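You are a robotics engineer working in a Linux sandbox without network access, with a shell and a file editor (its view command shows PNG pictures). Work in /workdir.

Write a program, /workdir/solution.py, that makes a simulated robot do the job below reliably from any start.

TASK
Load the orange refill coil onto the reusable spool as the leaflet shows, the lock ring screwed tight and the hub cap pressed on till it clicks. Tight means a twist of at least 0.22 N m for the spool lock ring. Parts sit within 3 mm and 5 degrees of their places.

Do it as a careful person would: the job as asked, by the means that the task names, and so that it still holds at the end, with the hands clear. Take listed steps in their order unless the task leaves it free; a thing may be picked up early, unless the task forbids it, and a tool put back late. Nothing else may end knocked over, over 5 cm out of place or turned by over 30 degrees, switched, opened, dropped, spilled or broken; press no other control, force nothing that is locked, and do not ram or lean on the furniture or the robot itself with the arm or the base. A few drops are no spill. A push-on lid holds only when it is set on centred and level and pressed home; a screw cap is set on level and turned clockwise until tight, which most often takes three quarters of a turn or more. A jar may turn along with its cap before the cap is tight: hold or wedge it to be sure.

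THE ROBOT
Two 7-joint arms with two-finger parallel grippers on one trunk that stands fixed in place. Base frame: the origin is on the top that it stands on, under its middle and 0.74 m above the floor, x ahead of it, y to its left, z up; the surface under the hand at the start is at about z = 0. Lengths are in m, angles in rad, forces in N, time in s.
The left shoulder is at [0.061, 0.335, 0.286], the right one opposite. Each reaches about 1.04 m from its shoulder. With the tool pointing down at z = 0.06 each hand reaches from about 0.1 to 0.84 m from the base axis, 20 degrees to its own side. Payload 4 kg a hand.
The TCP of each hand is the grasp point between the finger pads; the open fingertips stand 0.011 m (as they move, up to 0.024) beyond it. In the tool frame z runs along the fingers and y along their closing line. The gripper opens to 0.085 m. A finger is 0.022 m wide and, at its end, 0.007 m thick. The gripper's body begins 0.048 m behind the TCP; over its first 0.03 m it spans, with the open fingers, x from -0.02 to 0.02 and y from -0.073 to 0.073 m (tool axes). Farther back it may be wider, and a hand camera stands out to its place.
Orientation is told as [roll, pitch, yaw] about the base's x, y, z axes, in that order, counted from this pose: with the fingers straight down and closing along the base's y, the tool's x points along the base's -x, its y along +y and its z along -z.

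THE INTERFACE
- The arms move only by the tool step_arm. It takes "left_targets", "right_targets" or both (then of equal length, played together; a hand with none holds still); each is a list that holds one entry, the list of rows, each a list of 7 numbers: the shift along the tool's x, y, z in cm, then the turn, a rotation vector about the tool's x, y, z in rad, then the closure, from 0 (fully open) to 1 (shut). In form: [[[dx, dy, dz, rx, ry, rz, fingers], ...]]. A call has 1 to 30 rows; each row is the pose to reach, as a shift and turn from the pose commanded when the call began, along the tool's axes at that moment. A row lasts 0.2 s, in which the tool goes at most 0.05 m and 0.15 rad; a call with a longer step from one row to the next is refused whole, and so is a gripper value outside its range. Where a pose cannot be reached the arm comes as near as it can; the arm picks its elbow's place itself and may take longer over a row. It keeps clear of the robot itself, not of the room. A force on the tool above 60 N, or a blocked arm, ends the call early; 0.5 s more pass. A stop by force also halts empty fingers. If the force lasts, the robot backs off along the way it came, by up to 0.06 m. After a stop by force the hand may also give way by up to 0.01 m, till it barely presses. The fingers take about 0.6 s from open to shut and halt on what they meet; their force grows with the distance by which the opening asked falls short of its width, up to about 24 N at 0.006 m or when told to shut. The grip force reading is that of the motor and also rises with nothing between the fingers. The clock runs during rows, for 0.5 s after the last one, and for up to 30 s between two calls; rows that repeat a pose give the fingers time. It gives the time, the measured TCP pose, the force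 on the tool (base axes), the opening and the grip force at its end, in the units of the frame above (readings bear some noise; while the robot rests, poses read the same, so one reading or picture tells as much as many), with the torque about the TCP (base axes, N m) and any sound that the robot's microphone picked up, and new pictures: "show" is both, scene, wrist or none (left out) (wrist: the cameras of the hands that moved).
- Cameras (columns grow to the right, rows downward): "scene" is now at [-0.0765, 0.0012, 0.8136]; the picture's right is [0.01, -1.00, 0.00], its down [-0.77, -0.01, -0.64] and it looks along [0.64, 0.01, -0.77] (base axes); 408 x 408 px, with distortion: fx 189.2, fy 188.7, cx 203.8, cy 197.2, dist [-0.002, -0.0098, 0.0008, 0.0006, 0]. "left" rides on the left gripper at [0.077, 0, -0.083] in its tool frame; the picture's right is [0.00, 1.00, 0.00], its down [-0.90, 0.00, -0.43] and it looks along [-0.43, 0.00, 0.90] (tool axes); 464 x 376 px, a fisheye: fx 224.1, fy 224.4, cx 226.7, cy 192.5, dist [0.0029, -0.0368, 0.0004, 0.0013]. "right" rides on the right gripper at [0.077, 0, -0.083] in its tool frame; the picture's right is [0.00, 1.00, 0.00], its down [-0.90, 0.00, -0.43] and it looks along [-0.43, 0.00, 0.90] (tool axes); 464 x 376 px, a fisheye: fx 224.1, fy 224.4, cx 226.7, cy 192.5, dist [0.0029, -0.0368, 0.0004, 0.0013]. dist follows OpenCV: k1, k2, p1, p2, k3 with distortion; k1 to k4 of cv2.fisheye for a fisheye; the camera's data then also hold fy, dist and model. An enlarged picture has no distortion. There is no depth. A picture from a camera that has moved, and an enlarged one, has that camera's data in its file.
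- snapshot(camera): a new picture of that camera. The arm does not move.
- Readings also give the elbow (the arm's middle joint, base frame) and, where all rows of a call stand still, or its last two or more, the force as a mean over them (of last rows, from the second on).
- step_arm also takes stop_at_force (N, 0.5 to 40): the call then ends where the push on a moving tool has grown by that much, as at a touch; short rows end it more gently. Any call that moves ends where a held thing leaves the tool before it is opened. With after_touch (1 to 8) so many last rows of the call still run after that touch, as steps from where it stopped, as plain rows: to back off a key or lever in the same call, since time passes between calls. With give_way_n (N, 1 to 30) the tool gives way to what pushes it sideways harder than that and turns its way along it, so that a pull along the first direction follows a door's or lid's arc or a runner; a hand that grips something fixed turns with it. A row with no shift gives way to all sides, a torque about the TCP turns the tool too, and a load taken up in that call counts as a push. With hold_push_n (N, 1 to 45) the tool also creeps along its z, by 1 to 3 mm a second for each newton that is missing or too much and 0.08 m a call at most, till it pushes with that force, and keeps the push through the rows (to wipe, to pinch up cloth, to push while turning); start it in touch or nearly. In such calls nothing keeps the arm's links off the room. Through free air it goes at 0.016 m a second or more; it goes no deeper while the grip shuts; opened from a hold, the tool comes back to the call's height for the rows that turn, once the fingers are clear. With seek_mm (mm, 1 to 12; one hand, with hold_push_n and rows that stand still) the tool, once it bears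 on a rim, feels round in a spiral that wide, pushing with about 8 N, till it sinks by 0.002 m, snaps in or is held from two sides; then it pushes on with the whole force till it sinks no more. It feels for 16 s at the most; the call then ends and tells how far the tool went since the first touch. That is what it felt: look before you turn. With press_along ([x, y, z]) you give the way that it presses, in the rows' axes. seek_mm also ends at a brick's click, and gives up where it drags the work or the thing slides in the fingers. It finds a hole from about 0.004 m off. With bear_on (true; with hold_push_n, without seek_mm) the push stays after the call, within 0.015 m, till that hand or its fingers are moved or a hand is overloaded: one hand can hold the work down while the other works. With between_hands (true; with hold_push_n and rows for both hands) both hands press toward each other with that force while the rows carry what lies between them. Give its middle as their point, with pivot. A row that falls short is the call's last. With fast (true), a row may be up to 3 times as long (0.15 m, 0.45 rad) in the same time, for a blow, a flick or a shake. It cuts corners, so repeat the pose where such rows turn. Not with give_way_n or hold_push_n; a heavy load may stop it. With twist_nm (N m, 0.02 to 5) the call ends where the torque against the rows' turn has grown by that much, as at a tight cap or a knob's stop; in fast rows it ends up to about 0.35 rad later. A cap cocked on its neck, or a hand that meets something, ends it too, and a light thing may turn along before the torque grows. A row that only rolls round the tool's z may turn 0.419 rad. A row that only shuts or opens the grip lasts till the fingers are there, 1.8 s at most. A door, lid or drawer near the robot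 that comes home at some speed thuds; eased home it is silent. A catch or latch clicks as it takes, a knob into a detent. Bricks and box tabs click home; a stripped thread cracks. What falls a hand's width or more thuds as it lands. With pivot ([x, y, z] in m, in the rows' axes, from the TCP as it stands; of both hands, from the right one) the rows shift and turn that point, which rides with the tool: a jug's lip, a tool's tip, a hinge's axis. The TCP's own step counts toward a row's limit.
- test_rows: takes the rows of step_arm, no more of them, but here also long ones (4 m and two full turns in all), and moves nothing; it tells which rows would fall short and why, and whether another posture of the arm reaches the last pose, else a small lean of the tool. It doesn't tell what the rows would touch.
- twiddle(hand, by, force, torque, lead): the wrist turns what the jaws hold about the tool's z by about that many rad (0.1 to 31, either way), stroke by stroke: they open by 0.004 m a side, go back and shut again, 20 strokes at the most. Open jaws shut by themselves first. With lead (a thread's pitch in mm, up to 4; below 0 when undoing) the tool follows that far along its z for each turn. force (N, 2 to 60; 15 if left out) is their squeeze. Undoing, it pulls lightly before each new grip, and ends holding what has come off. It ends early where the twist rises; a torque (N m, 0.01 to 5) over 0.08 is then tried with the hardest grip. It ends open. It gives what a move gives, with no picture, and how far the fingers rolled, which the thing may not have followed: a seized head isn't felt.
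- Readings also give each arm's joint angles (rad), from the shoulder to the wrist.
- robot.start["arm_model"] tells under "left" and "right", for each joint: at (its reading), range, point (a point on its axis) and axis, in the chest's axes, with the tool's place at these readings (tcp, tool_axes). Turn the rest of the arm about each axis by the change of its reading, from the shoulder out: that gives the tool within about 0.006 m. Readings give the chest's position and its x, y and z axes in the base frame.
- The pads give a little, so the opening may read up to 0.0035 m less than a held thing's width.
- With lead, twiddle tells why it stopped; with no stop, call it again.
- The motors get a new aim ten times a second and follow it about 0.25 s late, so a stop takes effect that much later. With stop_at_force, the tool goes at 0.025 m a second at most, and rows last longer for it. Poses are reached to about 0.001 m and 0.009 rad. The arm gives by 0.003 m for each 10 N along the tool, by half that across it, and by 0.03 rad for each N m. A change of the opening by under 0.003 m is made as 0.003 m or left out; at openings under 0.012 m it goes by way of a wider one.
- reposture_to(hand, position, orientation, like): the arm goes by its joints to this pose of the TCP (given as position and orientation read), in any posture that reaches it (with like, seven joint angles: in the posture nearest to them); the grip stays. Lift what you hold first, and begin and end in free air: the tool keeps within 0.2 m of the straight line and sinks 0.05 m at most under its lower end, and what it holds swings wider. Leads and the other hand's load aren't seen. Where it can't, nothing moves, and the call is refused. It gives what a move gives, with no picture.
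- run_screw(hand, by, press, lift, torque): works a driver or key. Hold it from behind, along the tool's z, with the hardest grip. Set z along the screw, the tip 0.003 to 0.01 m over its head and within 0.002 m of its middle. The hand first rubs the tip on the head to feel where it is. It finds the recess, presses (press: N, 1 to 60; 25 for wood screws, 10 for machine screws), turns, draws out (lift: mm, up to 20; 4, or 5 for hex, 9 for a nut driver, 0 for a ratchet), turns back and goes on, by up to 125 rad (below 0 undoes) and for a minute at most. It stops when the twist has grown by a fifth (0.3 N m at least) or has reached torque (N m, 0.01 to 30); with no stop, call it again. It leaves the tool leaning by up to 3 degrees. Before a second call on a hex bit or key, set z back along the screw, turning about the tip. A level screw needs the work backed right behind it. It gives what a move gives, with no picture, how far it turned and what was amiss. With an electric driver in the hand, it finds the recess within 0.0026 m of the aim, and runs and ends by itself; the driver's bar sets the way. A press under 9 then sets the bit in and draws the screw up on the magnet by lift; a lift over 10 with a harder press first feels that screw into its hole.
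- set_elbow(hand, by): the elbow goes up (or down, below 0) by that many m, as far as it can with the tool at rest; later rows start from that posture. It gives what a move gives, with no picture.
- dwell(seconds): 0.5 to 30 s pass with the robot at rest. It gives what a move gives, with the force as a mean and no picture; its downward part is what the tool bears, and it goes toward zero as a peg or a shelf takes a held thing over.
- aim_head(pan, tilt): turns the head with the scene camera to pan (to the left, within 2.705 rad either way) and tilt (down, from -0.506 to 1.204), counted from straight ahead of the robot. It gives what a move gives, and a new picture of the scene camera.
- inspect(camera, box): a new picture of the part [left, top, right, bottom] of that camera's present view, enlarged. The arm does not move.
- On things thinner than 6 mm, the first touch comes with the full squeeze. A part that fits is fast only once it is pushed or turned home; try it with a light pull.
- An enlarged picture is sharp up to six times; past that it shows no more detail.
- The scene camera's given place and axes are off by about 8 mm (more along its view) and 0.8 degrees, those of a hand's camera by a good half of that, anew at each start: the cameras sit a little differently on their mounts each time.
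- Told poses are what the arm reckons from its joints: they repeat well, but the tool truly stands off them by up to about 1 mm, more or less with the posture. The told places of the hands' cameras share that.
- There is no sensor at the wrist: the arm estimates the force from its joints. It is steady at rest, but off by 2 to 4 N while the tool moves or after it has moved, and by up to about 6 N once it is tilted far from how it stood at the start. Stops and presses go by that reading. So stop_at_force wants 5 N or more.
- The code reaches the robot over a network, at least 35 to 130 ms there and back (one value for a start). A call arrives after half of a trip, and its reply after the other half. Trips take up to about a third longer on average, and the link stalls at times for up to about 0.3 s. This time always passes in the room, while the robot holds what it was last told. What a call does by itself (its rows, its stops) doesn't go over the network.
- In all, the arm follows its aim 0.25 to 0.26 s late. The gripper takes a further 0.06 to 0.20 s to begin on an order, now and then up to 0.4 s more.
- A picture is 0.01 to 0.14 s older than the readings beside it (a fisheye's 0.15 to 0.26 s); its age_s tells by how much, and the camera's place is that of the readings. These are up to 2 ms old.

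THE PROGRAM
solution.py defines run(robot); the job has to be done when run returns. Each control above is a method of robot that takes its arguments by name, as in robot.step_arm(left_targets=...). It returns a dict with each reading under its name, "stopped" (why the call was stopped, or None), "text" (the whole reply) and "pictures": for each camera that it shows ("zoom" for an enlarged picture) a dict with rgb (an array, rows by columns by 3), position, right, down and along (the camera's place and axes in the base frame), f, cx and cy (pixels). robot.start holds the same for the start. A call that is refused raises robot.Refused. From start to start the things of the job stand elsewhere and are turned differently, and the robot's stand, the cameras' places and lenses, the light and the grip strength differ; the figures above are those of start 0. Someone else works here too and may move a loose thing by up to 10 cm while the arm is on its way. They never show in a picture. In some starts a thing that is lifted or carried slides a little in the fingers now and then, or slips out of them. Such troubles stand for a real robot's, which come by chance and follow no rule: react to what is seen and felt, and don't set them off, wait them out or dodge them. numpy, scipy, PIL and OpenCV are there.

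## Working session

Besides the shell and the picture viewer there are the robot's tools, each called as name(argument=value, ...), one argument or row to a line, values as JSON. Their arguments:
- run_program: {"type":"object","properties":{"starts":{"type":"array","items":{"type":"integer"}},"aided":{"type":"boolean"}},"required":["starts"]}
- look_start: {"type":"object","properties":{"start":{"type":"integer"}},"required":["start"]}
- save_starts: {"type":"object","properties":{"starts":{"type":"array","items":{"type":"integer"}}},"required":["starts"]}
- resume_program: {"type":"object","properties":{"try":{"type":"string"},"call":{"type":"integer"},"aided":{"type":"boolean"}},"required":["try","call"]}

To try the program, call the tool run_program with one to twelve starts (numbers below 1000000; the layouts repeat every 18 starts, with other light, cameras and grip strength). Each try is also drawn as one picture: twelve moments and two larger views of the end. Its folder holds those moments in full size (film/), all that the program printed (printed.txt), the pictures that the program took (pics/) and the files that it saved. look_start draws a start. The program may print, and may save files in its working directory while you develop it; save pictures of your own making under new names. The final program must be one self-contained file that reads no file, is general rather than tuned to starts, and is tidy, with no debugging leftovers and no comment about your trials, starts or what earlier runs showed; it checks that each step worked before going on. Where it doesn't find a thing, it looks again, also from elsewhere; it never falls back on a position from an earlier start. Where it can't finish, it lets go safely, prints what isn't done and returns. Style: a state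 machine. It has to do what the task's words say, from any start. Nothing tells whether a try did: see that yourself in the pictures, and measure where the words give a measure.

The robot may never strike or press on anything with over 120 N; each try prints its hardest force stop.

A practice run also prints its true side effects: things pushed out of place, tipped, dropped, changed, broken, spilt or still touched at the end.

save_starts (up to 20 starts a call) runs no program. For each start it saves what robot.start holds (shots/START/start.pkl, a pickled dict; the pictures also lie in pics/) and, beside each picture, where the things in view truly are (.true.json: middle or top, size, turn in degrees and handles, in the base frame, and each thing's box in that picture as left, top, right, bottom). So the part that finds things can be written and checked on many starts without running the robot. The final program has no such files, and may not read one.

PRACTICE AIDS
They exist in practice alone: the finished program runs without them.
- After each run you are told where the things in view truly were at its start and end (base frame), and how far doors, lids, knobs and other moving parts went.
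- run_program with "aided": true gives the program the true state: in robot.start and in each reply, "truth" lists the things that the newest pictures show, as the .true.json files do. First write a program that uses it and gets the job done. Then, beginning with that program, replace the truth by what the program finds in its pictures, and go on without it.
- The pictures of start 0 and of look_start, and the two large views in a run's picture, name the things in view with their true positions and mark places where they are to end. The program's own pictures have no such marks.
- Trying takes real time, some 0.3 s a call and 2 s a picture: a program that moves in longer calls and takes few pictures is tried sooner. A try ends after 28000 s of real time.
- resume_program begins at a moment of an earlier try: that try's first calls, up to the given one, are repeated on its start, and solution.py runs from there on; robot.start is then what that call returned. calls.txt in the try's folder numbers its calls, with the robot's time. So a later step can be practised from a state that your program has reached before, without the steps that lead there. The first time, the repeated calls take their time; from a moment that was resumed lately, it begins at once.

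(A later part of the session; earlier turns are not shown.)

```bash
        grip = self.choose_grip()
        hand.opening = part.grip_width + 0.012
        hand.travel(self.place @ grip @ frame(-0.04 * Z), within=0.0015)
        view = hand.close_view(part.middle(self.place) + 1.2 * (apply(self.place, surface(part.solids)) - part.middle(self.place)))
        if not fit(part, self.place, [view], FINE[1:], hider=self.stack()).good:
            self.spots.insert(0, self.place[:3, 3])
            self.setbacks += 1
            if self.setbacks >= TRIES:
                raise Setback('it does not stay where it was seen')
            return self.measure_part
        self.place = fit(part, self.place, self.views + [view], FINE, hider=self.stack()).pose
        tool = self.place @ grip
        if not hand.glide(tool, step=0.01, stop_at_force=10) or hand.lag > 0.003:
            raise Setback('the fingers met something on their way to it')
        hand.grasp(part.grip_width)
        self.grip = inverse(hand.pose) @ self.place
        hand.go(raised(hand.aim, 0.02), step=0.01)
        return self.carry if angle_between(self.grip[:3, 2], -Z) < 0.15 else self.lay_down

    def measure_grip(self):
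        """Finds how the part sits in the fingers now: it may have slid."""
        part, hand = self.part, self.hand
        guess = hand.pose @ self.grip
        middle = part.middle(guess)
        views = [hand.close_view(middle + (1 + 0.01 / part.radius) * (apply(guess, surface(part.solids)) - middle))]
        found = max((fit(part, guess, views, reaches) for reaches in (FINE, COARSE)), key=lambda item: item.quality)
        if tilt(inverse(guess) @ found.pose) < 0.035:
            found = fit(part, frame(found.pose[:3, 3], guess[:3, :3]), views, FINE, UNTILTED)
        if not found.good:
            raise Setback('it has shifted in the fingers')
        self.grip = inverse(hand.pose) @ found.pose

    def carry_to(self, goal):
        """Takes the part to a tool pose, well clear of what lies under the way but no higher than that."""
        hand = self.hand
        points = np.concatenate([hand_points(hand.width), apply(self.grip, surface(self.part.solids))])
        start, lifts = hand.aim, []
        height = min(start[2, 3], goal[2, 3])
        poses = [raised(pose, height - pose[2, 3]) for pose in [start] + hand.path([goal], 0.02)]
        for pose in poses:
            swept = apply(pose, points)
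            obstacles = self.obstacles(pose[:3, 3], 0.2)
            over = (obstacles[:, 2] - swept[:, None, 2])[apart(swept[:, None], obstacles) < 0.025]
            lifts.append(max(0, over.max(initial=-1) + 0.01, BOARD_TOP + 0.025 - swept[:, 2].min()))
        lifts[0], lifts[-1] = max(lifts[0], start[2, 3] - height), max(lifts[-1], goal[2, 3] - height)
        lifts = [max(lift - 0.012 * max(0, abs(k - i) - 1) for k, lift in enumerate(lifts)) for i in range(len(lifts))]
        hand.go(*(raised(pose, lift) for pose, lift in zip(poses, lifts)), goal, step=0.025)

    def over_seat(self, height):
        return self.seat @ frame(height * Z) @ inverse(self.grip)

    def carry(self):
        """Brings the part over the hub, turned as it is to sit."""
        part, hand = self.part, self.hand
        wanted = np.clip(hand.twist(), 0 if part is RING else -1.2, 1.2)
        self.seat = min(self.seats(), key=lambda seat: abs(hand.twist(seat @ inverse(self.grip)) - wanted))
        clear = max(top for _, _, top in self.stack().solids) + 0.010 - part.seat
        self.carry_to(self.over_seat(clear))
        self.measure_grip()
        hand.go(self.over_seat(clear - 0.004), within=0.001)
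        return {COIL: self.fit_coil, FLANGE: self.fit_flange, RING: self.fit_ring,
                CAPSULE: self.fit_capsule, CAP: self.fit_cap}[part]

    def lay_down(self):
        """Stands the held part upright on a free spot of the board."""
        part, hand = self.part, self.hand
        now = (hand.pose @ self.grip)[:3, 3]
        obstacles = self.obstacles(now, 1.0)
        spots = apply(self.board, [(x, y, 0) for x in np.linspace(-1, 1, 5) * (BOARD_HALF[0] - part.radius - 0.02)
                                   for y in np.linspace(-1, 1, 15) * (BOARD_HALF[1] - part.radius - 0.02)])
        spots = sorted((spot for spot in spots if hand.side * (spot[1] - self.board[1, 3]) > 0), key=lambda spot: apart(spot, now)
                       + 10 * max(0, part.radius + 0.06 - apart(obstacles, spot).min()))[:3]
        outside, options = hand_points(hand.width + 0.012), []
        for rank, spot in enumerate(spots):
            for angle in np.radians(np.arange(0, 360, 15)):
                tool = frame(spot) @ spin(angle) @ inverse(self.grip)
                points = apply(tool, outside)
                short = max(0, BOARD_TOP + 0.002 - points[:, 2].min())
                options.append((0.2 * rank + self.strain(tool) + self.crowding(points + short * Z, obstacles), raised(tool, short)))
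        _, tool = self.best_reachable(options, 'put it down')
        self.carry_to(raised(tool, 0.02))
        hand.glide(tool, step=0.004, stop_at_force=10)
        self.spots = [(hand.pose @ self.grip)[:3, 3]]
        hand.let_go()
        hand.withdraw()
        return self.measure_part

    # ------------------------------------------------------------ fitting

    def lower(self, height, step=0.004):
        """Lowers the part toward a height over its seat, and tells how far over the seat it has come to be."""
        self.hand.glide(self.over_seat(height), step=step, stop_at_force=12)
        return (inverse(self.seat) @ self.hand.pose @ self.grip)[2, 3]

    def work_in(self, height, tries):
        """Lowers the part to height. Where it stands on an edge, it is eased off that by small shifts and turns."""
        seat = self.seat
        for nudge in [np.eye(4)] + tries:
            self.seat = seat @ nudge
            if self.lower(height) < height + 0.0022:
                return
        raise Setback('it does not go on')

    def height_for_tips(self, tips):
        """How high over its seat the part is when the fingertips are at a height over the spool's underside."""
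        ends = np.array([(x, 0, finger_reach(self.hand.width)) for x in (-0.011, 0.011)])
        return tips - self.part.seat - apply(inverse(self.grip), ends)[:, 2].min()

    def fit_coil(self):
        """The inner finger has no room beside the neck, so the coil is started on the drum and slides down the rest."""
        hand = self.hand
        self.work_in(max(0, self.height_for_tips(0.0705)), SHIFTS)
        outward = -math.copysign(0.001, self.grip[1, 3]) * Y
        hand.held_width, hand.opening = None, hand.width + 0.0035
        hand.play([hand.aim @ frame(outward)] * 3)
        hand.withdraw()
        return self.check

    def fit_flange(self):
        self.work_in(0.026, SHIFTS)
        self.work_in(0.007, [spin(angle) for angle in (0.035, -0.035, 0.07, -0.07)])
        if self.lower(-0.002) > 0.0025:
            raise Setback('it does not go down on the keys')
        self.hand.let_go()
        self.hand.withdraw()
        return self.check

    def fit_ring(self):
        """Sets the ring level on the thread and starts it by a quarter turn."""
        hand = self.hand
        self.work_in(0.009, SHIFTS)
        self.lower(0.004)
        hand.play([self.seat @ frame((0.004 - PITCH * angle / (2 * math.pi)) * Z) @ spin(-angle) @ inverse(self.grip)
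                   for angle in np.linspace(0, math.pi / 2, 15)])
        self.place = hand.pose @ self.grip
        hand.let_go()
        return self.tighten

    def tighten(self):
        """Runs the ring down its thread, then turns on with the hardest grip and feels the twist."""
        hand = self.hand
        gap = (inverse(self.spool) @ self.place)[2, 3] - RING.seat
        height = RING.seat + gap + RING.height - RING.grip_depth + 0.001 + finger_reach(RING.grip_width)
        tool = self.spool @ frame(height * Z) @ inverse(frame((0, 0, 0), self.spool[:3, :3])) @ hand.upright((0, 0, 0), hand.twist())
        hand.opening = RING.grip_width + 0.012
        hand.go(tool, step=0.01, within=0.001) if apart(hand.aim[:3, 3], tool[:3, 3]) < 0.02 else hand.travel(tool, within=0.001)
        to_go = 2 * math.pi * (max(gap, 0) + 0.003) / PITCH
        while to_go > 0.5:
            reply = self.link.call('twiddle', hand=hand.name, by=min(to_go, 31), force=20, torque=TWIST, lead=1000 * PITCH)
            hand.aim = hand.pose
            to_go = 0 if reply['stopped'] else to_go - max(reply['fingers rolled'], 1)
        hand.play([hand.aim @ spin(angle) for angle in np.linspace(0, -hand.read('joint angles')[6], 12)[1:]])
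        hand.set_opening(0.0)
        free, twists = hand.read('wrist_torque')[2], []
        while len(twists) < 5 or len(twists) < 20 and np.mean(twists[-4:]) < TWIST:
            hand.play([hand.aim @ spin(0.03), hand.aim @ spin(0.06)])
            twists.append(hand.read('wrist_torque')[2])
        self.fast = np.mean(twists[-4:]) > 0.27
        hand.let_go()
        hand.withdraw()
        return self.check

    def fit_capsule(self):
        self.work_in(BODY.height - CAPSULE.seat - 0.005, SHIFTS)
        self.lower(max(0, self.height_for_tips(BODY.height + 0.0015)))
        self.hand.let_go(0.006)
        self.hand.withdraw()
        return self.check

    def fit_cap(self):
        self.work_in(0.005, SHIFTS)
        self.lower(-0.002, step=0.002)
        self.fast = 'click' in self.link.text
        self.hand.let_go()
        self.hand.withdraw()
        return self.press

    def press(self):
        """Presses on the middle of the part's top with shut fingers, harder and harder till it is home."""
        part, hand = self.part, self.hand
        top = apply(self.spool, Z * (part.seat + part.height + finger_reach(0)))
        hand.opening = 0.0
        hand.travel(hand.upright(top + Z * (0.035 if part is CAPSULE else 0.012), hand.twist()), within=0.001)
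        start, resting = hand.aim, hand.read('force')[2]
        for depth in np.arange(0.004, -0.04, -0.004):
            moved = hand.glide(raised(start, top[2] + depth - start[2, 3]), step=0.002)
            self.fast |= 'click' in self.link.text
            push, gap = hand.read('force')[2] - resting, hand.pose[2, 3] - top[2]
            if not moved or push > HARDEST_PRESS - 6 or push > 10 and gap < 0.0015 and (self.fast or part is CAPSULE):
                break
        hand.go(start, step=0.01)
        return self.check

    def check(self):
        """Looks whether the part sits at its place."""
        part = self.part
        views = self.survey()
        seat = self.seats()[0] if self.seat is None else self.nearest_seat(self.seat)
        if part is CAP:     # it has the ring's colour, so only edges close to its seat can be told from the ring's
            found = max((fit(CAP, seat @ frame(z * Z), views, FINE[1:]) for z in (0, 0.003)), key=lambda item: item.quality)
        else:
            found = best_fit(part, [seat, seat @ frame(0.012 * Z)], views, self.stack())
        self.place = found.pose
        if not found.good or not self.on_its_way_home(found.pose):
            raise Setback('it does not sit on the spool')
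        gap = (inverse(seat) @ found.pose)[2, 3]
        if gap > 0.0025 or part in (RING, CAP) and not self.fast:
            self.setbacks += 1
            if self.setbacks >= TRIES:
                raise Setback('it does not go home')
            return self.tighten if part is RING else self.press
        self.todo.pop(0)
        self.setbacks, self.seat, self.fast = 0, None, False
        return self.find_part if self.todo else self.finish

    # ------------------------------------------------------------ setbacks and the end

    def recover(self):
        """Frees the hand, looks whether the spool has moved, and starts on the part again."""
        hand = self.hand
        if hand.held_width:
            hand.withdraw()
            self.lay_down()
        else:
            hand.set_opening(hand.width + 0.008)
            hand.withdraw()
        self.fast = False
        if self.setbacks >= TRIES:
            return self.finish
        if self.spool is None:
            return self.find_spool
        if apart(hand.aim[:3, 3], self.spool[:3, 3]) < 0.2:
            self.survey()
        return self.find_part

    def finish(self):
        for hand in (self.hand, self.left, self.right):
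            hand.park()
        return self.report

    def report(self):
        print('not done: ' + ', '.join(part.name for part in self.todo) if self.todo else 'the spool is loaded')


SHIFTS = [frame(circle(0.002, 0, angle)) for angle in np.radians([0, 180, 90, 270])]


def run(robot):
    Refill(robot).run()
E
cat > hooks.py <<'E'

# ---- development hooks
import pickle, traceback, sys, copy, time, os
np.set_printoptions(precision=4, suppress=True, linewidth=200)
_SHOWN, _FITS, _JOB, _N, _STATES, _TRUTH = [], [], [], [0], {}, {}
def log(*a): print('#', *[round(float(x), 4) if isinstance(x, (float, np.floating)) else x for x in a])
def _true(name):
    t = [t for k, t in _TRUTH.items() if name in k]
    return 'TRUE %s yaw %s tilt %s' % (t[0]['centre'], t[0]['yaw'], t[0]['tilt']) if t else ''
def show(tag, part, f):
    log(tag, part.name, describe(f.pose), 'mid', part.middle(f.pose).round(4), 'q %.2f' % f.quality, f'[{len(_SHOWN)}]', _true(part.name))
    _SHOWN.append(overlay(part, f, -1, f'{tag} {len(_SHOWN)}'))
_call = Link.call
def _logged(self, control, **a):
    _N[0] += 1
    r = _call(self, control, **a)
    hs = [h for h in ('left', 'right') if h + '_targets' in a and control != 'test_rows' or a.get('hand') == h]
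    if control == 'test_rows' and 'every' not in r['text']: print('  ', _N[0], 'test', r['text'][:110])
    for h in hs:
        extra = [l for l in r['text'].split('\n') if not l.startswith(('time_s', 'left_', 'right_', 'chest', 'head p', 'left joints', 'right joints'))]
        opts = {k: v for k, v in a.items() if not k.endswith('targets') and k != 'hand'}
        print(f'  {_N[0]} {control[:5]} {h[0]} t={r["time_s"]}', r[h + '_position'], r[h + '_orientation'], 'F', r[h + '_force'], 'T', r[h + '_wrist_torque'], 'w', r[h + '_grip_width'], 'q3 %.1f q7 %.1f ez %.2f' % (r[h + '_joint angles'][2], r[h + '_joint angles'][6], r[h + '_elbow'][2]), opts or '', extra or '')
    for t in r.get('truth') or []: _TRUTH[t['name']] = t
    return r
Link.call = _logged
_vinit = View.__init__
def _view(self, picture, hand=None):
    _vinit(self, picture, hand)
    if _JOB:
        self.number = len(_FITS)
        _FITS.append(dict(call=_N[0], pic=picture, base=self.base, hand=hand and hand.name, mount=hand and hand.mount, width=hand and hand.width, truth=dict(_TRUTH), state=_JOB[0].now, part=_JOB[0].todo and _JOB[0].part.name, spool=_JOB[0].spool, grip=_JOB[0].grip))
View.__init__ = _view
_fit, _best, _DEPTH, _LAST = fit, best_fit, [0], []
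def fit(part, *a, **k):
    f = _fit(part, *a, **k)
    if not _DEPTH[0]: _LAST.append((sys._getframe(1).f_code.co_name, part, f))
    return f
def best_fit(part, *a, **k):
    _DEPTH[0] += 1; t = time.process_time()
    try: f = _best(part, *a, **k)
    finally: _DEPTH[0] -= 1
    if sys._getframe(1).f_code.co_name != 'calibrate': show('best %.1fs' % (time.process_time() - t), part, f)
    return f
def _after(name, pickf):
    old = getattr(Refill, name)
    def new(self, *a, **k):
        _LAST.clear()
        try: return old(self, *a, **k)
        finally:
            for item in pickf(list(_LAST)): show(name, item[1], item[2])
            _LAST.clear()
    new.__name__ = name
    setattr(Refill, name, new)
_after('measure_grip', lambda L: L[-1:] if len(L) > 2 else sorted(L, key=lambda i: i[2].quality)[-1:])
_after('survey', lambda L: L)
_after('pick', lambda L: L)
_after('check', lambda L: sorted(L, key=lambda i: i[2].quality)[-1:])
_reach = Refill.best_reachable
def _reach2(self, options, what):
    o = _reach(self, options, what); log(what, 'cost %.2f of best %.2f' % (o[0], min(x[0] for x in options)), 'twist, lean', self.hand.twist_and_lean(o[1])); return o
Refill.best_reachable = _reach2
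def _state_of(job):
    d = {k: v for k, v in job.__dict__.items() if k not in ('link', 'left', 'right', 'hand', 'todo', 'clutter', 'views')}
    d['todo'] = [STEPS.index(p) for p in job.todo]; d['clutter'] = [(STEPS.index(p), T) for p, T in job.clutter]; d['hand'] = job.hand.name
    d['views'] = job.views and [v.number for v in job.views]
    for h in (job.left, job.right): d[h.name] = {k: v for k, v in h.__dict__.items() if k not in ('link', 'lens')}
    return copy.deepcopy(d)
def _wrap_state(name):
    old = getattr(Refill, name)
    def new(self):
        self.now = name
        print(f'== {name} ({self.todo and self.part.name}) after call {_N[0]}')
        _STATES[_N[0]] = _state_of(self)
        return old(self)
    new.__name__ = name
    setattr(Refill, name, new)
for _name in 'find_spool find_part measure_part pick carry lay_down turn_over fit_coil fit_flange fit_ring tighten fit_capsule fit_cap press check recover finish'.split():
    if hasattr(Refill, _name): _wrap_state(_name)
def restore(robot, folder, call):
    d = pickle.load(open(f'/workdir/runs/{folder}/states.pkl', 'rb'))[call] if not isinstance(folder, bytes) else pickle.loads(folder)
    _N[0] = call + 3
    pics = {h: robot.snapshot(camera=h)['pictures'][h] for h in ('left', 'right')}
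    r = robot.dwell(seconds=0.5)
    class R:
        start = {**r, 'pictures': pics}
        def __getattr__(s, k): return getattr(robot, k)
    job = Refill(R())
    for h in (job.left, job.right): h.__dict__.update(d.pop(h.name))
    d['todo'] = [STEPS[i] for i in d['todo']]; d['clutter'] = [(STEPS[i], T) for i, T in d['clutter']]; d['hand'] = getattr(job, d['hand']); d['views'] = []
    job.__dict__.update(d)
    return job
def make_job(robot): return Refill(robot)
def run(robot):
    job = make_job(robot); job.now = getattr(job, 'now', ''); _JOB.append(job)
    try:
        job.run()
    except Exception:
        traceback.print_exc(file=sys.stdout)
    if _SHOWN: sheet(_SHOWN, 'fits.png', 8, 235)
    pickle.dump(_FITS, open('views.pkl', 'wb')); pickle.dump(_STATES, open('states.pkl', 'wb'))
    print('\n' * 1 + 'SUMMARY', job.todo and job.part.name, 'time', job.link.readings['time_s'])
E
cat > resume.py <<'E'
# usage: resume.py run call [state] [extra.py]  -> builds solution.py that goes on from that state
import sys,pickle,subprocess
run,call=sys.argv[1],int(sys.argv[2])
d=pickle.load(open(f'/workdir/runs/{run}/states.pkl','rb'))[call]
if d.get('scene_lens'): d['scene_lens']['rgb']=d['scene_lens']['rgb'].shape
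state=sys.argv[3] if len(sys.argv)>3 and sys.argv[3]!='-' else d['now']
extra=open(sys.argv[4]).read() if len(sys.argv)>4 else ''
open('/workdir/dev/x_resume.py','w').write(f'''
def make_job(robot):
    job = restore(robot, {pickle.dumps(d)!r}, {call})
    if job.scene_lens: job.scene_lens['rgb'] = np.zeros(job.scene_lens['rgb'], np.uint8)
    real = job.find_spool
    def first():
        job.find_spool = real
        return getattr(job, {state!r})
    job.find_spool = first
    return job
'''+extra)
subprocess.run(['/workdir/dev/build.sh','x_resume.py'])
print('resume',run,call,state)
E
./build.sh; python3 -m pyflakes ../solution.py 2>/dev/null | head; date
```

```text
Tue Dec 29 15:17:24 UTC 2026
```

```bash
cd /workdir/dev; ls -la; wc -l p1_vision.py p2_arm.py p3_task.py hooks.py; cat p1_vision.py
```

```text
total 208
drwxr-xr-x 2 agent agent  4096 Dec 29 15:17 .
drwxr-xr-x 7 agent agent  4096 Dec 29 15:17 ..
-rw-r--r-- 1 agent agent  2956 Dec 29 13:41 base.py
-rwxr-xr-x 1 agent agent   259 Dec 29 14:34 build.sh
-rw-r--r-- 1 agent agent   292 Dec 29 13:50 cal_left.pkl
-rw-r--r-- 1 agent agent   292 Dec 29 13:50 cal_right.pkl
-rw-r--r-- 1 agent agent  1192 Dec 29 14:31 devtools.py
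-rw-r--r-- 1 agent agent  5555 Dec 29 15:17 hooks.py
-rwxr-xr-x 1 agent agent   349 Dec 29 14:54 lg.sh
-rw-r--r-- 1 agent agent  2689 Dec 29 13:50 m1.py
-rw-r--r-- 1 agent agent  2793 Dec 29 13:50 m2.py
-rw-r--r-- 1 agent agent  1962 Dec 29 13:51 m3.py
-rw-r--r-- 1 agent agent  2235 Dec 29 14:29 m4.py
-rw-r--r-- 1 agent agent  1483 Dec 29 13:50 meas.py
-rw-r--r-- 1 agent agent   761 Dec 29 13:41 mont.py
-rw-r--r-- 1 agent agent 23016 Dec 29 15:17 old_p1.py
-rw-r--r-- 1 agent agent  6756 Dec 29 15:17 old_p2.py
-rw-r--r-- 1 agent agent 11694 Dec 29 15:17 old_p3.py
-rw-r--r-- 1 agent agent 26345 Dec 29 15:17 p1_vision.py
-rw-r--r-- 1 agent agent  8429 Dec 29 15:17 p2_arm.py
-rw-r--r-- 1 agent agent 29119 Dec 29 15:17 p3_task.py
-rw-r--r-- 1 agent agent   902 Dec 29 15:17 resume.py
-rw-r--r-- 1 agent agent  1937 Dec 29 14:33 t1.py
-rw-r--r-- 1 agent agent   606 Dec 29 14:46 t2.py
-rw-r--r-- 1 agent agent   500 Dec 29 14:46 x1.py
-rw-r--r-- 1 agent agent  1158 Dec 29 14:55 x2.py
-rw-r--r-- 1 agent agent  2605 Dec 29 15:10 x3.py
-rw-r--r-- 1 agent agent   486 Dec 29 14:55 xlib.py
  591 p1_vision.py
  192 p2_arm.py
  563 p3_task.py
  101 hooks.py
 1447 total
"""Refill a filament spool: coil, top flange, lock ring, desiccant capsule, hub cap.

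The parts are found by colour and shape, and measured by fitting their edges to
enlarged pictures. A state machine (class Refill) takes them in the leaflet's order.
Lengths are in m, angles in rad, and poses are 4 x 4 matrices in the base frame.
"""
import math
from dataclasses import dataclass, field

import cv2
import numpy as np
from scipy.ndimage import map_coordinates
from scipy.spatial.transform import Rotation

# ---------------------------------------------------------------- geometry

X, Y, Z = np.eye(3)


def turn(vector):
    return Rotation.from_rotvec(vector).as_matrix()


def turn_vector(axes):
    return Rotation.from_matrix(axes).as_rotvec()


def frame(position=(0, 0, 0), axes=np.eye(3)):
    pose = np.eye(4)
    pose[:3, :3], pose[:3, 3] = axes, position
    return pose


def spin(angle):
    return frame(axes=turn(angle * Z))


def inverse(pose):
    return frame(-pose[:3, :3].T @ pose[:3, 3], pose[:3, :3].T)


def apply(pose, points):
    return np.asarray(points) @ pose[:3, :3].T + pose[:3, 3]


def unit(vectors):
    return vectors / (np.linalg.norm(vectors, axis=-1, keepdims=True) + 1e-12)


def swing(a, b):
    """The shortest turn that takes direction a to direction b, as a rotation vector."""
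    axis = np.cross(a, b)
    return unit(axis) * math.atan2(np.linalg.norm(axis), np.dot(a, b))


def angle_between(a, b):
    return math.atan2(np.linalg.norm(np.cross(a, b)), np.dot(a, b))


def tilt(pose):
    return angle_between(pose[:3, 2], Z)


def apart(a, b):
    """The distance between two points, seen from above."""
    return np.linalg.norm(np.asarray(a)[..., :2] - np.asarray(b)[..., :2], axis=-1)


def around(point, reach):
    return (point[0] - reach, point[1] - reach), (point[0] + reach, point[1] + reach)


def leanings(step, most):
    """Turns that lean the z axis every way by up to most, about step apart."""
    return [turn(lean * circle(1, 0, bearing)) for lean in np.arange(0, most + step / 2, step)
            for bearing in np.linspace(0, 2 * math.pi, 1 + round(2 * math.pi * math.sin(lean) / step), endpoint=False)]


def wrap(angle, period=2 * math.pi):
    return (angle + period / 2) % period - period / 2


def circle(radius, height, angles):
    angles = np.asarray(angles, float)
    return np.stack([radius * np.cos(angles), radius * np.sin(angles), np.full(angles.shape, height)], -1)


# ---------------------------------------------------------------- the parts
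# A part's frame has its origin in the middle of its underside and z along its axis.
# Edges are arrays of rows: point, direction of the edge, direction out of the part.

ROUND = np.radians(np.arange(0, 360, 3.0))
SPOKES = np.radians(np.arange(30, 360, 60))


def arc(radius, height, outward, gaps=(), gap=0.0):
    angles = ROUND[[all(abs(wrap(a - g)) > gap for g in gaps) for a in ROUND]]
    return np.stack([circle(radius, height, angles), circle(1, 0, angles + math.pi / 2),
                     outward * circle(1, 0, angles)], 1)


def line(start, end, outward, count=8):
    points = np.linspace(start, end, count)
    return np.stack(np.broadcast_arrays(points, unit(points[-1] - points[0]), np.asarray(outward)), 1)


def repeat(edges, angles):
    return np.concatenate([edges @ turn(a * Z).T for a in angles])


def sector_sides(inner, outer, height, half_angle):
    """The two sides of a sector that is cut out of a face, round the x axis."""
    return np.concatenate([line(circle(inner, height, s * half_angle), circle(outer, height, s * half_angle), -s * Y)
                           for s in (-1, 1)])


def wheel_edges():
    spoke = np.concatenate([line((0.038, s * 0.005, 0.004), (0.056, s * 0.005, 0.004), s * Y) for s in (-1, 1)])
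    return np.concatenate([arc(0.066, 0.004, 1), arc(0.0578, 0.004, -1, SPOKES, 0.13),
                           arc(0.036, 0.004, 1, SPOKES, 0.2)[::2], repeat(spoke, SPOKES)])


def key_edges():
    sides = [line((0.021, s * 0.003, 0.0565), (0.026, s * 0.003, 0.0565), s * Y) for s in (-1, 1)]
    flanks = [line((0.027, s * 0.003, 0.047), (0.027, s * 0.003, 0.055), s * Y) for s in (-1, 1)]
    return repeat(np.concatenate(sides + flanks), (0, math.pi))


NO_EDGES = np.zeros((0, 3, 3))
SLOTS = repeat(sector_sides(0.021, 0.0275, 0.014, 0.183), (0, math.pi))
TIES = repeat(sector_sides(0.035, 0.054, 0.0424, 0.072), np.radians([0, 120, 240]))


@dataclass(eq=False)
class Part:
    name: str
    colour: str
    radius: float
    height: float
    seat: float = 0.0           # height of its underside over the spool body's, once it is fitted
    order: int = 0              # seats per turn; 0 for a round part
    profile: tuple = ()         # (radius, height) corners of a convex outline
    bore: float = 0.0           # radius of a hole that is seen through
    edges: np.ndarray = field(default_factory=NO_EDGES.copy)
    marks: np.ndarray = field(default_factory=NO_EDGES.copy)   # edges that tell how it is turned
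    solids: tuple = ()          # (radius, bottom, top) of the cylinders that it fills
    grip_width: float = 0.0     # between the pads
    grip_depth: float = 0.0     # of the fingertips, below its top
    grip_offset: float = 0.0    # of the grip from its axis
    ends_alike: bool = False    # either end may go up

    def middle(self, pose):
        return apply(pose, Z * self.height / 2)

    def centred(self, middle, axes=np.eye(3)):
        return frame(middle, axes) @ frame(-Z * self.height / 2)

    def turned_over(self, pose):
        return pose @ frame(Z * self.height, turn(math.pi * X))


BODY = Part('spool body', 'white', 0.066, 0.078, order=2, marks=key_edges(),
            edges=np.concatenate([wheel_edges(), arc(0.0158, 0.078, -1)]),
            solids=((0.066, 0, 0.004), (0.0304, 0, 0.045), (0.0203, 0, 0.074), (0.0179, 0, 0.078)))
COIL = Part('refill coil', 'orange', 0.056, 0.042, seat=0.004, order=3, marks=TIES,
            profile=((0.056, 0), (0.056, 0.042)), edges=arc(0.033, 0.042, -1), solids=((0.056, 0, 0.042),),
            grip_width=0.027, grip_depth=0.011, grip_offset=0.0425, ends_alike=True)
FLANGE = Part('top flange', 'white', 0.066, 0.014, seat=0.0465, order=2, marks=SLOTS,
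              edges=np.concatenate([wheel_edges(), arc(0.0205, 0.014, -1, (0, math.pi), 0.22)]),
              solids=((0.066, 0, 0.004), (0.028, 0, 0.014)), grip_width=0.056, grip_depth=0.0085)
RING = Part('lock ring', 'teal', 0.028, 0.012, seat=0.0605, bore=0.0205,
            profile=((0.028, 0), (0.028, 0.0113), (0.027, 0.012)), solids=((0.028, 0, 0.012),),
            grip_width=0.056, grip_depth=0.010)
CAPSULE = Part('desiccant capsule', 'yellow', 0.015, 0.052, seat=0.034,
               profile=((0.0134, 0), (0.015, 0.0015), (0.015, 0.0505), (0.0134, 0.052)), solids=((0.015, 0, 0.052),),
               grip_width=0.030, grip_depth=0.012, ends_alike=True)
CAP = Part('hub cap', 'teal', 0.0213, 0.018, seat=0.075,
           profile=((0.0213, 0), (0.0213, 0.0168), (0.020, 0.018)), solids=((0.0213, 0, 0.018),),
           grip_width=0.0426, grip_depth=0.013)
STEPS = (COIL, FLANGE, RING, CAPSULE, CAP)

BOARD_TOP = 0.009
BOARD_HALF = (0.14, 0.39)
RAILS = np.array([(x, y + side, 0.008) for y in (0.19, 0.25) for side in (-0.004, 0, 0.004)
                  for x in np.linspace(-0.07, 0.07, 36)])


def outline(profile, eye):
    """The outline of a convex turned shape, as it is seen from eye."""
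    corners = np.concatenate([circle(r, z, ROUND) for r, z in profile])
    middle = corners.mean(0)
    rays = (corners - eye) @ turn(swing(Z, middle - eye))
    flat = (1000 * rays[:, :2] / rays[:, 2:]).astype(np.float32)
    order = cv2.convexHull(flat, returnPoints=False)[:, 0]
    order = np.r_[order, order[0]]
    hull = corners[order]
    way = np.r_[0, np.cumsum(np.linalg.norm(np.diff(flat[order], axis=0), axis=1))]
    at = np.linspace(0, way[-1], 160, endpoint=False)
    points = np.stack([np.interp(at, way, hull[:, i]) for i in range(3)], 1)
    along = unit(np.diff(hull, axis=0))[np.searchsorted(way, at, side='right') - 1]
    outward = unit(np.cross(points - eye, along))
    outward *= np.sign(np.sum(outward * (points - middle), 1, keepdims=True))
    return np.stack([points, along, outward], 1)


def hole_outline(part, eye):
    """The edge of what is seen through a part's bore."""
    edges = []
    for height, other in ((0, part.height), (part.height, 0)):
        rim = arc(part.bore, height, -1)
        passing = rim[:, 0] + (eye - rim[:, 0]) * (other - height) / (eye[2] - height + 1e-9)
        edges.append(rim[np.hypot(*passing[:, :2].T) < part.bore - 0.0003])
    return np.concatenate(edges)


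def behind(points, eye, solids):
    """Which points are hidden from eye by upright cylinders round the z axis."""
    hidden = np.zeros(len(points), bool)
    rays = eye - points
    for radius, bottom, top in solids:
        ends = (np.array([[bottom], [top - 1e-4]]) - points[:, 2]) / (rays[:, 2] + 1e-9)
        first, last = np.maximum(ends.min(0), 0), np.minimum(ends.max(0), 1)
        nearest = -np.sum(points[:, :2] * rays[:, :2], 1) / (np.sum(rays[:, :2] ** 2, 1) + 1e-12)
        passing = points[:, :2] + np.clip(nearest, first, last)[:, None] * rays[:, :2]
        hidden |= (last > first) & (np.hypot(*passing.T) < radius + 0.0006)
    return hidden


def edges_seen(part, eye, with_marks=True):
    edges = np.concatenate([part.edges, part.marks if with_marks and part is not BODY else NO_EDGES])
    edges = [edges[~behind(edges[:, 0], eye, part.solids)]]
    if part.profile:
        edges.append(outline(part.profile, eye))
    if part.bore:
        edges.append(hole_outline(part, eye))
    return np.concatenate(edges)


def surface(solids):
    """Points on the rims and sides of cylinders."""
    return np.concatenate([circle(r, z, ROUND[::2 if r > 0.04 else 4]) for r, bottom, top in solids
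                           for z in np.linspace(bottom, top, 2 + int((top - bottom) / 0.015))])


@dataclass
class Stack:
    """Cylinders round one axis that may hide what the camera looks for."""
    pose: np.ndarray
    solids: list

    def hides(self, points, eye):
        to_stack = inverse(self.pose)
        return behind(apply(to_stack, points).reshape(-1, 3), apply(to_stack, eye), self.solids).reshape(points.shape[:-1])


NOTHING = Stack(np.eye(4), [])


# ---------------------------------------------------------------- pictures

def ramp(value, zero, one):
    return np.clip((value - zero) / (one - zero), 0, 1)


def likeness(rgb, colour):
    """From 0 to 1, how well each pixel matches a colour."""
    red, green, blue = np.moveaxis(rgb, -1, 0)
    level = rgb.max(-1) + 12
    if colour == 'white':
        return np.sqrt((0.2 * red + 0.3 * green + 0.5 * blue) / 255) * 1.6
    if colour == 'teal':
        return ramp((green - red) / level, 0.16, 0.36) * ramp((blue - red) / level, 0.05, 0.2)
    if colour == 'yellow':
        return ramp((green - blue) / level, 0.27, 0.47) * ramp(green / (red + 1), 0.56, 0.66) * ramp(red - green, -10, 0)
    if colour == 'orange':
        return ramp((red - green) / level, 0.24, 0.42)
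    return ramp((red - blue) / level, 0.05, 0.2)     # wood


def finger_reach(width):
    """How far the fingertips stand beyond the TCP; the fingers swing on links as they shut."""
    return math.sqrt(0.0575 ** 2 - (width / 2 - 0.0055) ** 2) - 0.033


class View:
    """A picture and the camera that took it. A hand's camera is placed by the tool's pose and the hand's mount."""

    def __init__(self, picture, hand=None):
        self.lens = picture
        self.rgb = cv2.GaussianBlur(picture['rgb'].astype(np.float32), (0, 0), 0.8)
        self.hand = hand
        self.colours = {}
        if hand:
            self.base, self.width = hand.pose, hand.width
        else:
            axes = np.stack([picture['right'], picture['down'], picture['along']], 1)
            self.base = frame(picture['position'], Rotation.from_matrix(axes).as_matrix())

    @property
    def camera(self):
        return self.base @ self.hand.mount if self.hand else self.base

    @property
    def eye(self):
        return self.camera[:3, 3]

    def colour(self, name):
        if name not in self.colours:
            self.colours[name] = likeness(self.rgb, name)
        return self.colours[name]

    def project(self, points, camera=None):
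        return lens_image(self.lens, apply(inverse(self.camera if camera is None else camera), points))

    def shows(self, points, margin=3):
        """Which points lie in the picture and are not hidden by the camera's own hand."""
        pixels = self.project(points)
        height, width = self.rgb.shape[:2]
        seen = np.all((pixels > margin) & (pixels < (width - 1 - margin, height - 1 - margin)), -1)
        seen &= unit(points - self.eye) @ self.camera[:3, 2] > 0.45
        if self.hand:
            eye = self.hand.mount[:3, 3]
            local, tips = apply(inverse(self.base), points), finger_reach(self.width)
            rays = local - eye
            seen &= ~((np.abs(np.abs(local[..., 1]) - self.width / 2) < 0.003)       # in the shade of a pad
                      & (np.abs(local[..., 0]) < 0.015) & (local[..., 2] < tips + 0.003))
            for x in (0.021, 0.012, 0.004, -0.004, -0.012):
                share = (x - eye[0]) / (rays[..., 0] + 1e-9)
                side = np.abs(eye[1] + share * rays[..., 1]) - self.width / 2
                back = tips - (eye[2] + share * rays[..., 2])
                finger = (x < 0.02) & (back > -0.002) & (side > -0.0005) & (side < 0.011 + 0.5 * back)
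                seen &= ~((share > 0) & (share < 1) & (finger | (back > 0.036)))
        return seen


def lens_image(lens, points):
    """Pixels of points that are given in the camera's axes."""
    flat, depth = points[..., :2], points[..., 2:]
    if lens.get('model') == 'fisheye':
        k = lens['dist']
        off = np.arctan2(np.linalg.norm(flat, axis=-1, keepdims=True), depth)
        flat = unit(flat) * off * (1 + k[0] * off ** 2 + k[1] * off ** 4 + k[2] * off ** 6 + k[3] * off ** 8)
    else:
        flat = flat / np.maximum(depth, 1e-3)
        if lens.get('model') == 'radial':
            k = lens['dist']
            square = np.minimum(np.sum(flat ** 2, -1, keepdims=True), 3)
            flat = flat * (1 + k[0] * square + k[1] * square ** 2)
    return flat * (lens['f'], lens.get('fy', lens['f'])) + (lens['cx'], lens['cy'])


def sample(image, pixels):
    if image.ndim == 3:
        return np.stack([sample(image[..., i], pixels) for i in range(3)], -1)
    return map_coordinates(image, [pixels[..., 1], pixels[..., 0]], order=1, mode='nearest')


# ---------------------------------------------------------------- finding parts roughly

CELL = 0.002
WORK_AREA = ((0.31, -0.66), (0.82, 0.66))


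def plan(view, colour, plane, area):
    """A colour of the picture mapped onto an area of a pose's x-y plane; gives the map and its cells' places."""
    (x0, y0), (x1, y1) = area
    cells = np.meshgrid(np.arange(x0, x1, CELL), np.arange(y0, y1, CELL), [0.0], indexing='ij')
    places = apply(plane, np.stack(cells, -1)[:, :, 0])
    seen = view.shows(places)
    values = sample(view.colour(colour), view.project(places))
    filler = np.median(values[seen]) if colour == 'white' and seen.any() else 0
    return np.where(seen, values, filler).astype(np.float32), places


def find_blobs(view, part, area, ignored=NOTHING):
    """Scores and upright poses for the patches that have a part's colour and about its size."""
    values, places = plan(view, part.colour, frame(Z * (BOARD_TOP + part.height / 2)), area)
    mask = ((values > 0.5) & ~ignored.hides(places, view.eye)).astype(np.uint8)
    mask = cv2.morphologyEx(mask, cv2.MORPH_CLOSE, np.ones((6, 6) if part is COIL else (2, 2)))
    found = []
    for contour in cv2.findContours(mask, cv2.RETR_EXTERNAL, cv2.CHAIN_APPROX_NONE)[0]:
        patch = cv2.fillConvexPoly(np.zeros_like(mask), cv2.convexHull(contour), 1) > 0
        middle = places[patch].mean(0)
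        ray = view.eye - middle
        expected = math.pi * part.radius ** 2 + 2 * part.radius * part.height * np.hypot(*ray[:2]) / ray[2]
        size = patch.sum() * CELL ** 2 / expected
        if 0.2 < size < 4:
            hollow = mask[apart(places, middle) < 0.008].mean() < 0.5
            found.append((1 - abs(math.log(size)) - (hollow != (part in (COIL, RING))), part.centred(middle)))
    return found


WHEEL_REACH = 0.074
WHEEL_TURNS = np.radians(np.arange(-30, 30, 5))


def wheel_patterns():
    """The ring-shaped window in which a wheel is compared with the picture, and its looks there at each turn."""
    half = round(WHEEL_REACH / CELL)
    x, y = np.mgrid[-half:half + 1, -half:half + 1] * CELL
    radius, bearing = np.hypot(x, y), np.arctan2(y, x)
    window = (radius > 0.04) & (radius < WHEEL_REACH)
    patterns = []
    for angle in WHEEL_TURNS:
        spoke = np.abs(radius * np.sin(wrap(bearing - angle - SPOKES[0], math.pi / 3))) < 0.005
        pattern = cv2.GaussianBlur(((radius < 0.066) & ((radius > 0.058) | spoke)).astype(np.float32), (0, 0), 1.0)
        pattern = np.where(window, pattern - pattern[window].mean(), 0).astype(np.float32)
        patterns.append(pattern / np.linalg.norm(pattern))
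    return window.astype(np.float32), patterns


WHEEL_WINDOW, WHEEL_PATTERNS = wheel_patterns()


def find_wheels(view, area, plane=frame(Z * (BOARD_TOP + 0.006))):
    """Scores and poses of the white six-spoked wheels whose faces lie in a plane."""
    values, places = plan(view, 'white', plane, (np.subtract(area[0], WHEEL_REACH), np.add(area[1], WHEEL_REACH)))
    scores = np.array([cv2.matchTemplate(values, pattern, cv2.TM_CCORR) for pattern in WHEEL_PATTERNS])
    count, half = WHEEL_WINDOW.sum(), len(WHEEL_WINDOW) // 2
    spread = cv2.matchTemplate(values ** 2, WHEEL_WINDOW, cv2.TM_CCORR) \
        - cv2.matchTemplate(values, WHEEL_WINDOW, cv2.TM_CCORR) ** 2 / count
    best = scores.max(0) / np.sqrt(np.maximum(spread, 0) + 0.004 * count)
    found = []
    while best.max() > 0.35 and len(found) < 4:
        row, column = np.unravel_index(best.argmax(), best.shape)
        face = frame(places[row + half, column + half], plane[:3, :3]) @ spin(WHEEL_TURNS[scores[:, row, column].argmax()])
        found.append((best.max(), face @ frame(-0.004 * Z)))
        cv2.circle(best, (int(column), int(row)), round(0.06 / CELL), 0, -1)
    return found


def find_leaning_wheels(view, point):
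    """Scores and poses of wheels near a point, at any lean and height."""
    found = []
    for axes in leanings(0.26, 1.05):
        reach = 0.045 + 0.05 * math.sin(tilt(axes))
        for offset in np.arange(-reach, reach + 0.001, 0.015):
            found += find_wheels(view, around((0, 0), 0.09), frame((*point[:2], 0.058), axes) @ frame(offset * Z))[:1]
    return [(score, pose) for score, pose in found if -0.012 < apply(pose, surface(FLANGE.solids))[:, 2].min() < 0.1]


def ranked(found):
    return [pose for _, pose in sorted(found, key=lambda item: -item[0])]


def crossing(eyes, points):
    """The point nearest to the rays from eyes through points."""
    across = [np.eye(3) - np.outer(ray, ray) for ray in unit(np.subtract(points, eyes))]
    return np.linalg.solve(sum(across), sum(matrix @ eye for matrix, eye in zip(across, eyes)))


# ---------------------------------------------------------------- measuring parts

FREE = np.array([0.02, 0.02, 0.01, 0.3, 0.3, 0.1])       # how far a fit may stray: shift, then turn
UNTILTED = np.array([0.02, 0.02, 0.01, 1e-6, 1e-6, 0.05])
STANDING = np.array([0.02, 0.02, 1e-6, 1e-6, 1e-6, 0.05])
COARSE = (0.009, 0.007, 0.005, 0.003, 0.002, 0.001, 0.0007)
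FINE = (0.004, 0.002, 0.001, 0.0007)


@dataclass
class Matches:
    view: View
    points: np.ndarray      # on the part, in its frame
    pixels: np.ndarray      # where the picture has the edge
    normals: np.ndarray     # across the edge, in m per pixel
    sought: int             # how many points should have been seen

    def misses(self, pose, camera=None):
        return np.sum((self.view.project(apply(pose, self.points), camera) - self.pixels) * self.normals, 1)


def edge_pixels(edges, pose, view):
    """Pixels of edge points, the picture's directions out of the part there, and the scale in pixels per m."""
    at, along, out = (view.project(apply(pose, edges[:, 0] + step)) for step in (0, 1e-4 * edges[:, 1], 1e-4 * edges[:, 2]))
    normals = unit((along - at)[:, ::-1] * (1, -1))
    normals *= np.where(np.sum(normals * (out - at), 1, keepdims=True) < 0, -1, 1)
    return at, normals, view.lens['f'] / (apply(inverse(view.camera), pose[:3, 3])[2] if 'model' not in view.lens
                                          else np.linalg.norm(pose[:3, 3] - view.eye))


def match(part, pose, view, reach, hider, with_marks):
    """Looks across each edge of the part for the place where the picture has it."""
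    edges = edges_seen(part, apply(inverse(pose), view.eye), with_marks)
    points = apply(pose, edges[:, 0])
    edges = edges[view.shows(points) & ~hider.hides(points, view.eye)]
    at, normals, scale = edge_pixels(edges, pose, view)
    span = math.ceil(min(max(reach * abs(scale), 2.5), 80))
    steps = np.arange(-span - 1.5, span + 1.6, 0.5)
    across = at[:, None] + steps[:, None] * normals[:, None]
    values = sample(view.colour(part.colour), across)
    drops = values[:, :-6] - values[:, 6:]
    if part.colour != 'white' and reach < 0.0025:
        # Walls seen at a grazing angle mirror their surroundings, so near the fit any edge counts.
        colours = sample(view.rgb, across)
        change = np.linalg.norm(colours[:, :-6] - colours[:, 6:], axis=-1) / (colours[:, 3:-3].mean(-1) + 30)
        drops = drops + 2.5 * np.minimum(change, 0.2)
    drops *= 1 - 0.3 * np.abs(steps[3:-3]) / span
    at = at + steps[3:-3][drops.argmax(1)][:, None] * normals
    steps = np.arange(-2.5, 2.6, 0.5)
    colours = sample(view.rgb, at[:, None] + steps[:, None] * normals[:, None])
    change = np.linalg.norm(colours[:, 2:] - colours[:, :-2], axis=-1)
    change = np.maximum(change - 0.6 * change.max(1, keepdims=True), 0) + 1e-6
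    at = at + (change @ steps[1:-1] / change.sum(1))[:, None] * normals
    good = drops.max(1) > (0.08 if part.colour == 'white' else 0.22)
    return Matches(view, edges[good, 0], at[good], normals[good] / scale, len(edges))


def refine(misses, values, freedom, tolerance):
    """Robust Gauss-Newton steps on misses(values); freedom is how far each value may stray from zero."""
    for _ in range(4):
        now = misses(values)
        slopes = np.stack([(misses(values + step) - now) / 1e-5 for step in 1e-5 * np.eye(len(values))], 1)
        weights = 1 / (1 + (now / tolerance) ** 2) / (4 * tolerance) ** 2
        values = values - np.linalg.solve(slopes.T * weights @ slopes + np.diag(freedom ** -2.0),
                                          slopes.T @ (weights * now) + values / freedom ** 2)
    return values


def nudged(pose, values, pivot=(0, 0, 0)):
    return pose @ frame(values[:3] + pivot, turn(values[3:6])) @ frame(-np.asarray(pivot))


@dataclass
class Fit:
    pose: np.ndarray
    quality: float          # share of the part's edges that the pictures have where they should be
    matches: list

    @property
    def good(self):
        return self.quality > 0.55


def fit(part, guess, views, reaches=COARSE, freedom=FREE, hider=NOTHING, with_marks=True):
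    """The pose near guess at which the part's edges agree best with the pictures."""
    values, pivot = np.zeros(6), Z * (part.height / 2 if part.profile else 0.004)
    for reach in reaches:
        found = [match(part, nudged(guess, values, pivot), view, reach, hider, with_marks) for view in views]
        values = refine(lambda v: np.concatenate([m.misses(nudged(guess, v, pivot)) for m in found]),
                        values, freedom, reach / 4)
    pose = nudged(guess, values, pivot)
    hits = sum(np.sum(np.abs(m.misses(pose)) < np.maximum(0.00035, 0.8 * np.hypot(*m.normals.T))) for m in found)
    return Fit(pose, hits / max(sum(m.sought for m in found), 40), found)


def contrast(part, edges, pose, views):
    """How much the colour changes across those of a part's edges that the pictures show."""
    changes = [np.zeros(1)]
    for view in views:
        hidden = behind(edges[:, 0], apply(inverse(pose), view.eye), part.solids)
        at, normals, scale = edge_pixels(edges[view.shows(apply(pose, edges[:, 0])) & ~hidden], pose, view)
        across = max(2.0, 0.0008 * scale) * normals
        changes.append(np.linalg.norm(sample(view.rgb, at - across) - sample(view.rgb, at + across), axis=1))
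    return np.mean(np.sqrt(np.concatenate(changes)))


def best_turn(part, pose, views, angles):
    """Turns a pose about its axis to where the part's keys, slots or ties show most clearly."""
    return max((pose @ spin(angle) for angle in angles), key=lambda turned: contrast(part, part.marks, turned, views))


def best_fit(part, guesses, views, hider=NOTHING):
    """The best fit of a part whose pose is near one of the guesses, whichever way it is turned about its axis."""
    fits = []
    for guess in guesses:
        fits.append(fit(part, guess, views, hider=hider, with_marks=False))
        if fits[-1].quality > 0.85:
            break
    pose = max(fits, key=lambda found: found.quality).pose
    if part.ends_alike and pose[2, 2] < 0:
        pose = part.turned_over(pose)
    if part.order:
        pose = best_turn(part, pose, views, np.radians(np.arange(0, 120, 1.0) if part is COIL else (0, 60, 120)))
    return fit(part, pose, views, FINE, hider=hider)


def calibrate(hand, fits, body):
    """Finds the camera's mount and the spool body's pose from fits to pictures taken all round it."""
    mount = hand.mount
    found = [m for item in fits for m in item.matches]
    freedom = np.r_[STANDING, 0.01, 0.01, 0.01, 0.02, 0.02, 0.02]
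    values = np.zeros(12)

    def misses(v):
        return np.concatenate([m.misses(nudged(body, v), m.view.base @ nudged(mount, v[6:])) for m in found])

    for tolerance in (0.01, 0.002, 0.0005, 0.0002):
        values = refine(misses, values, freedom, tolerance)
    hand.mount = nudged(mount, values[6:])
    return nudged(body, values), np.median(np.abs(misses(values)))
```

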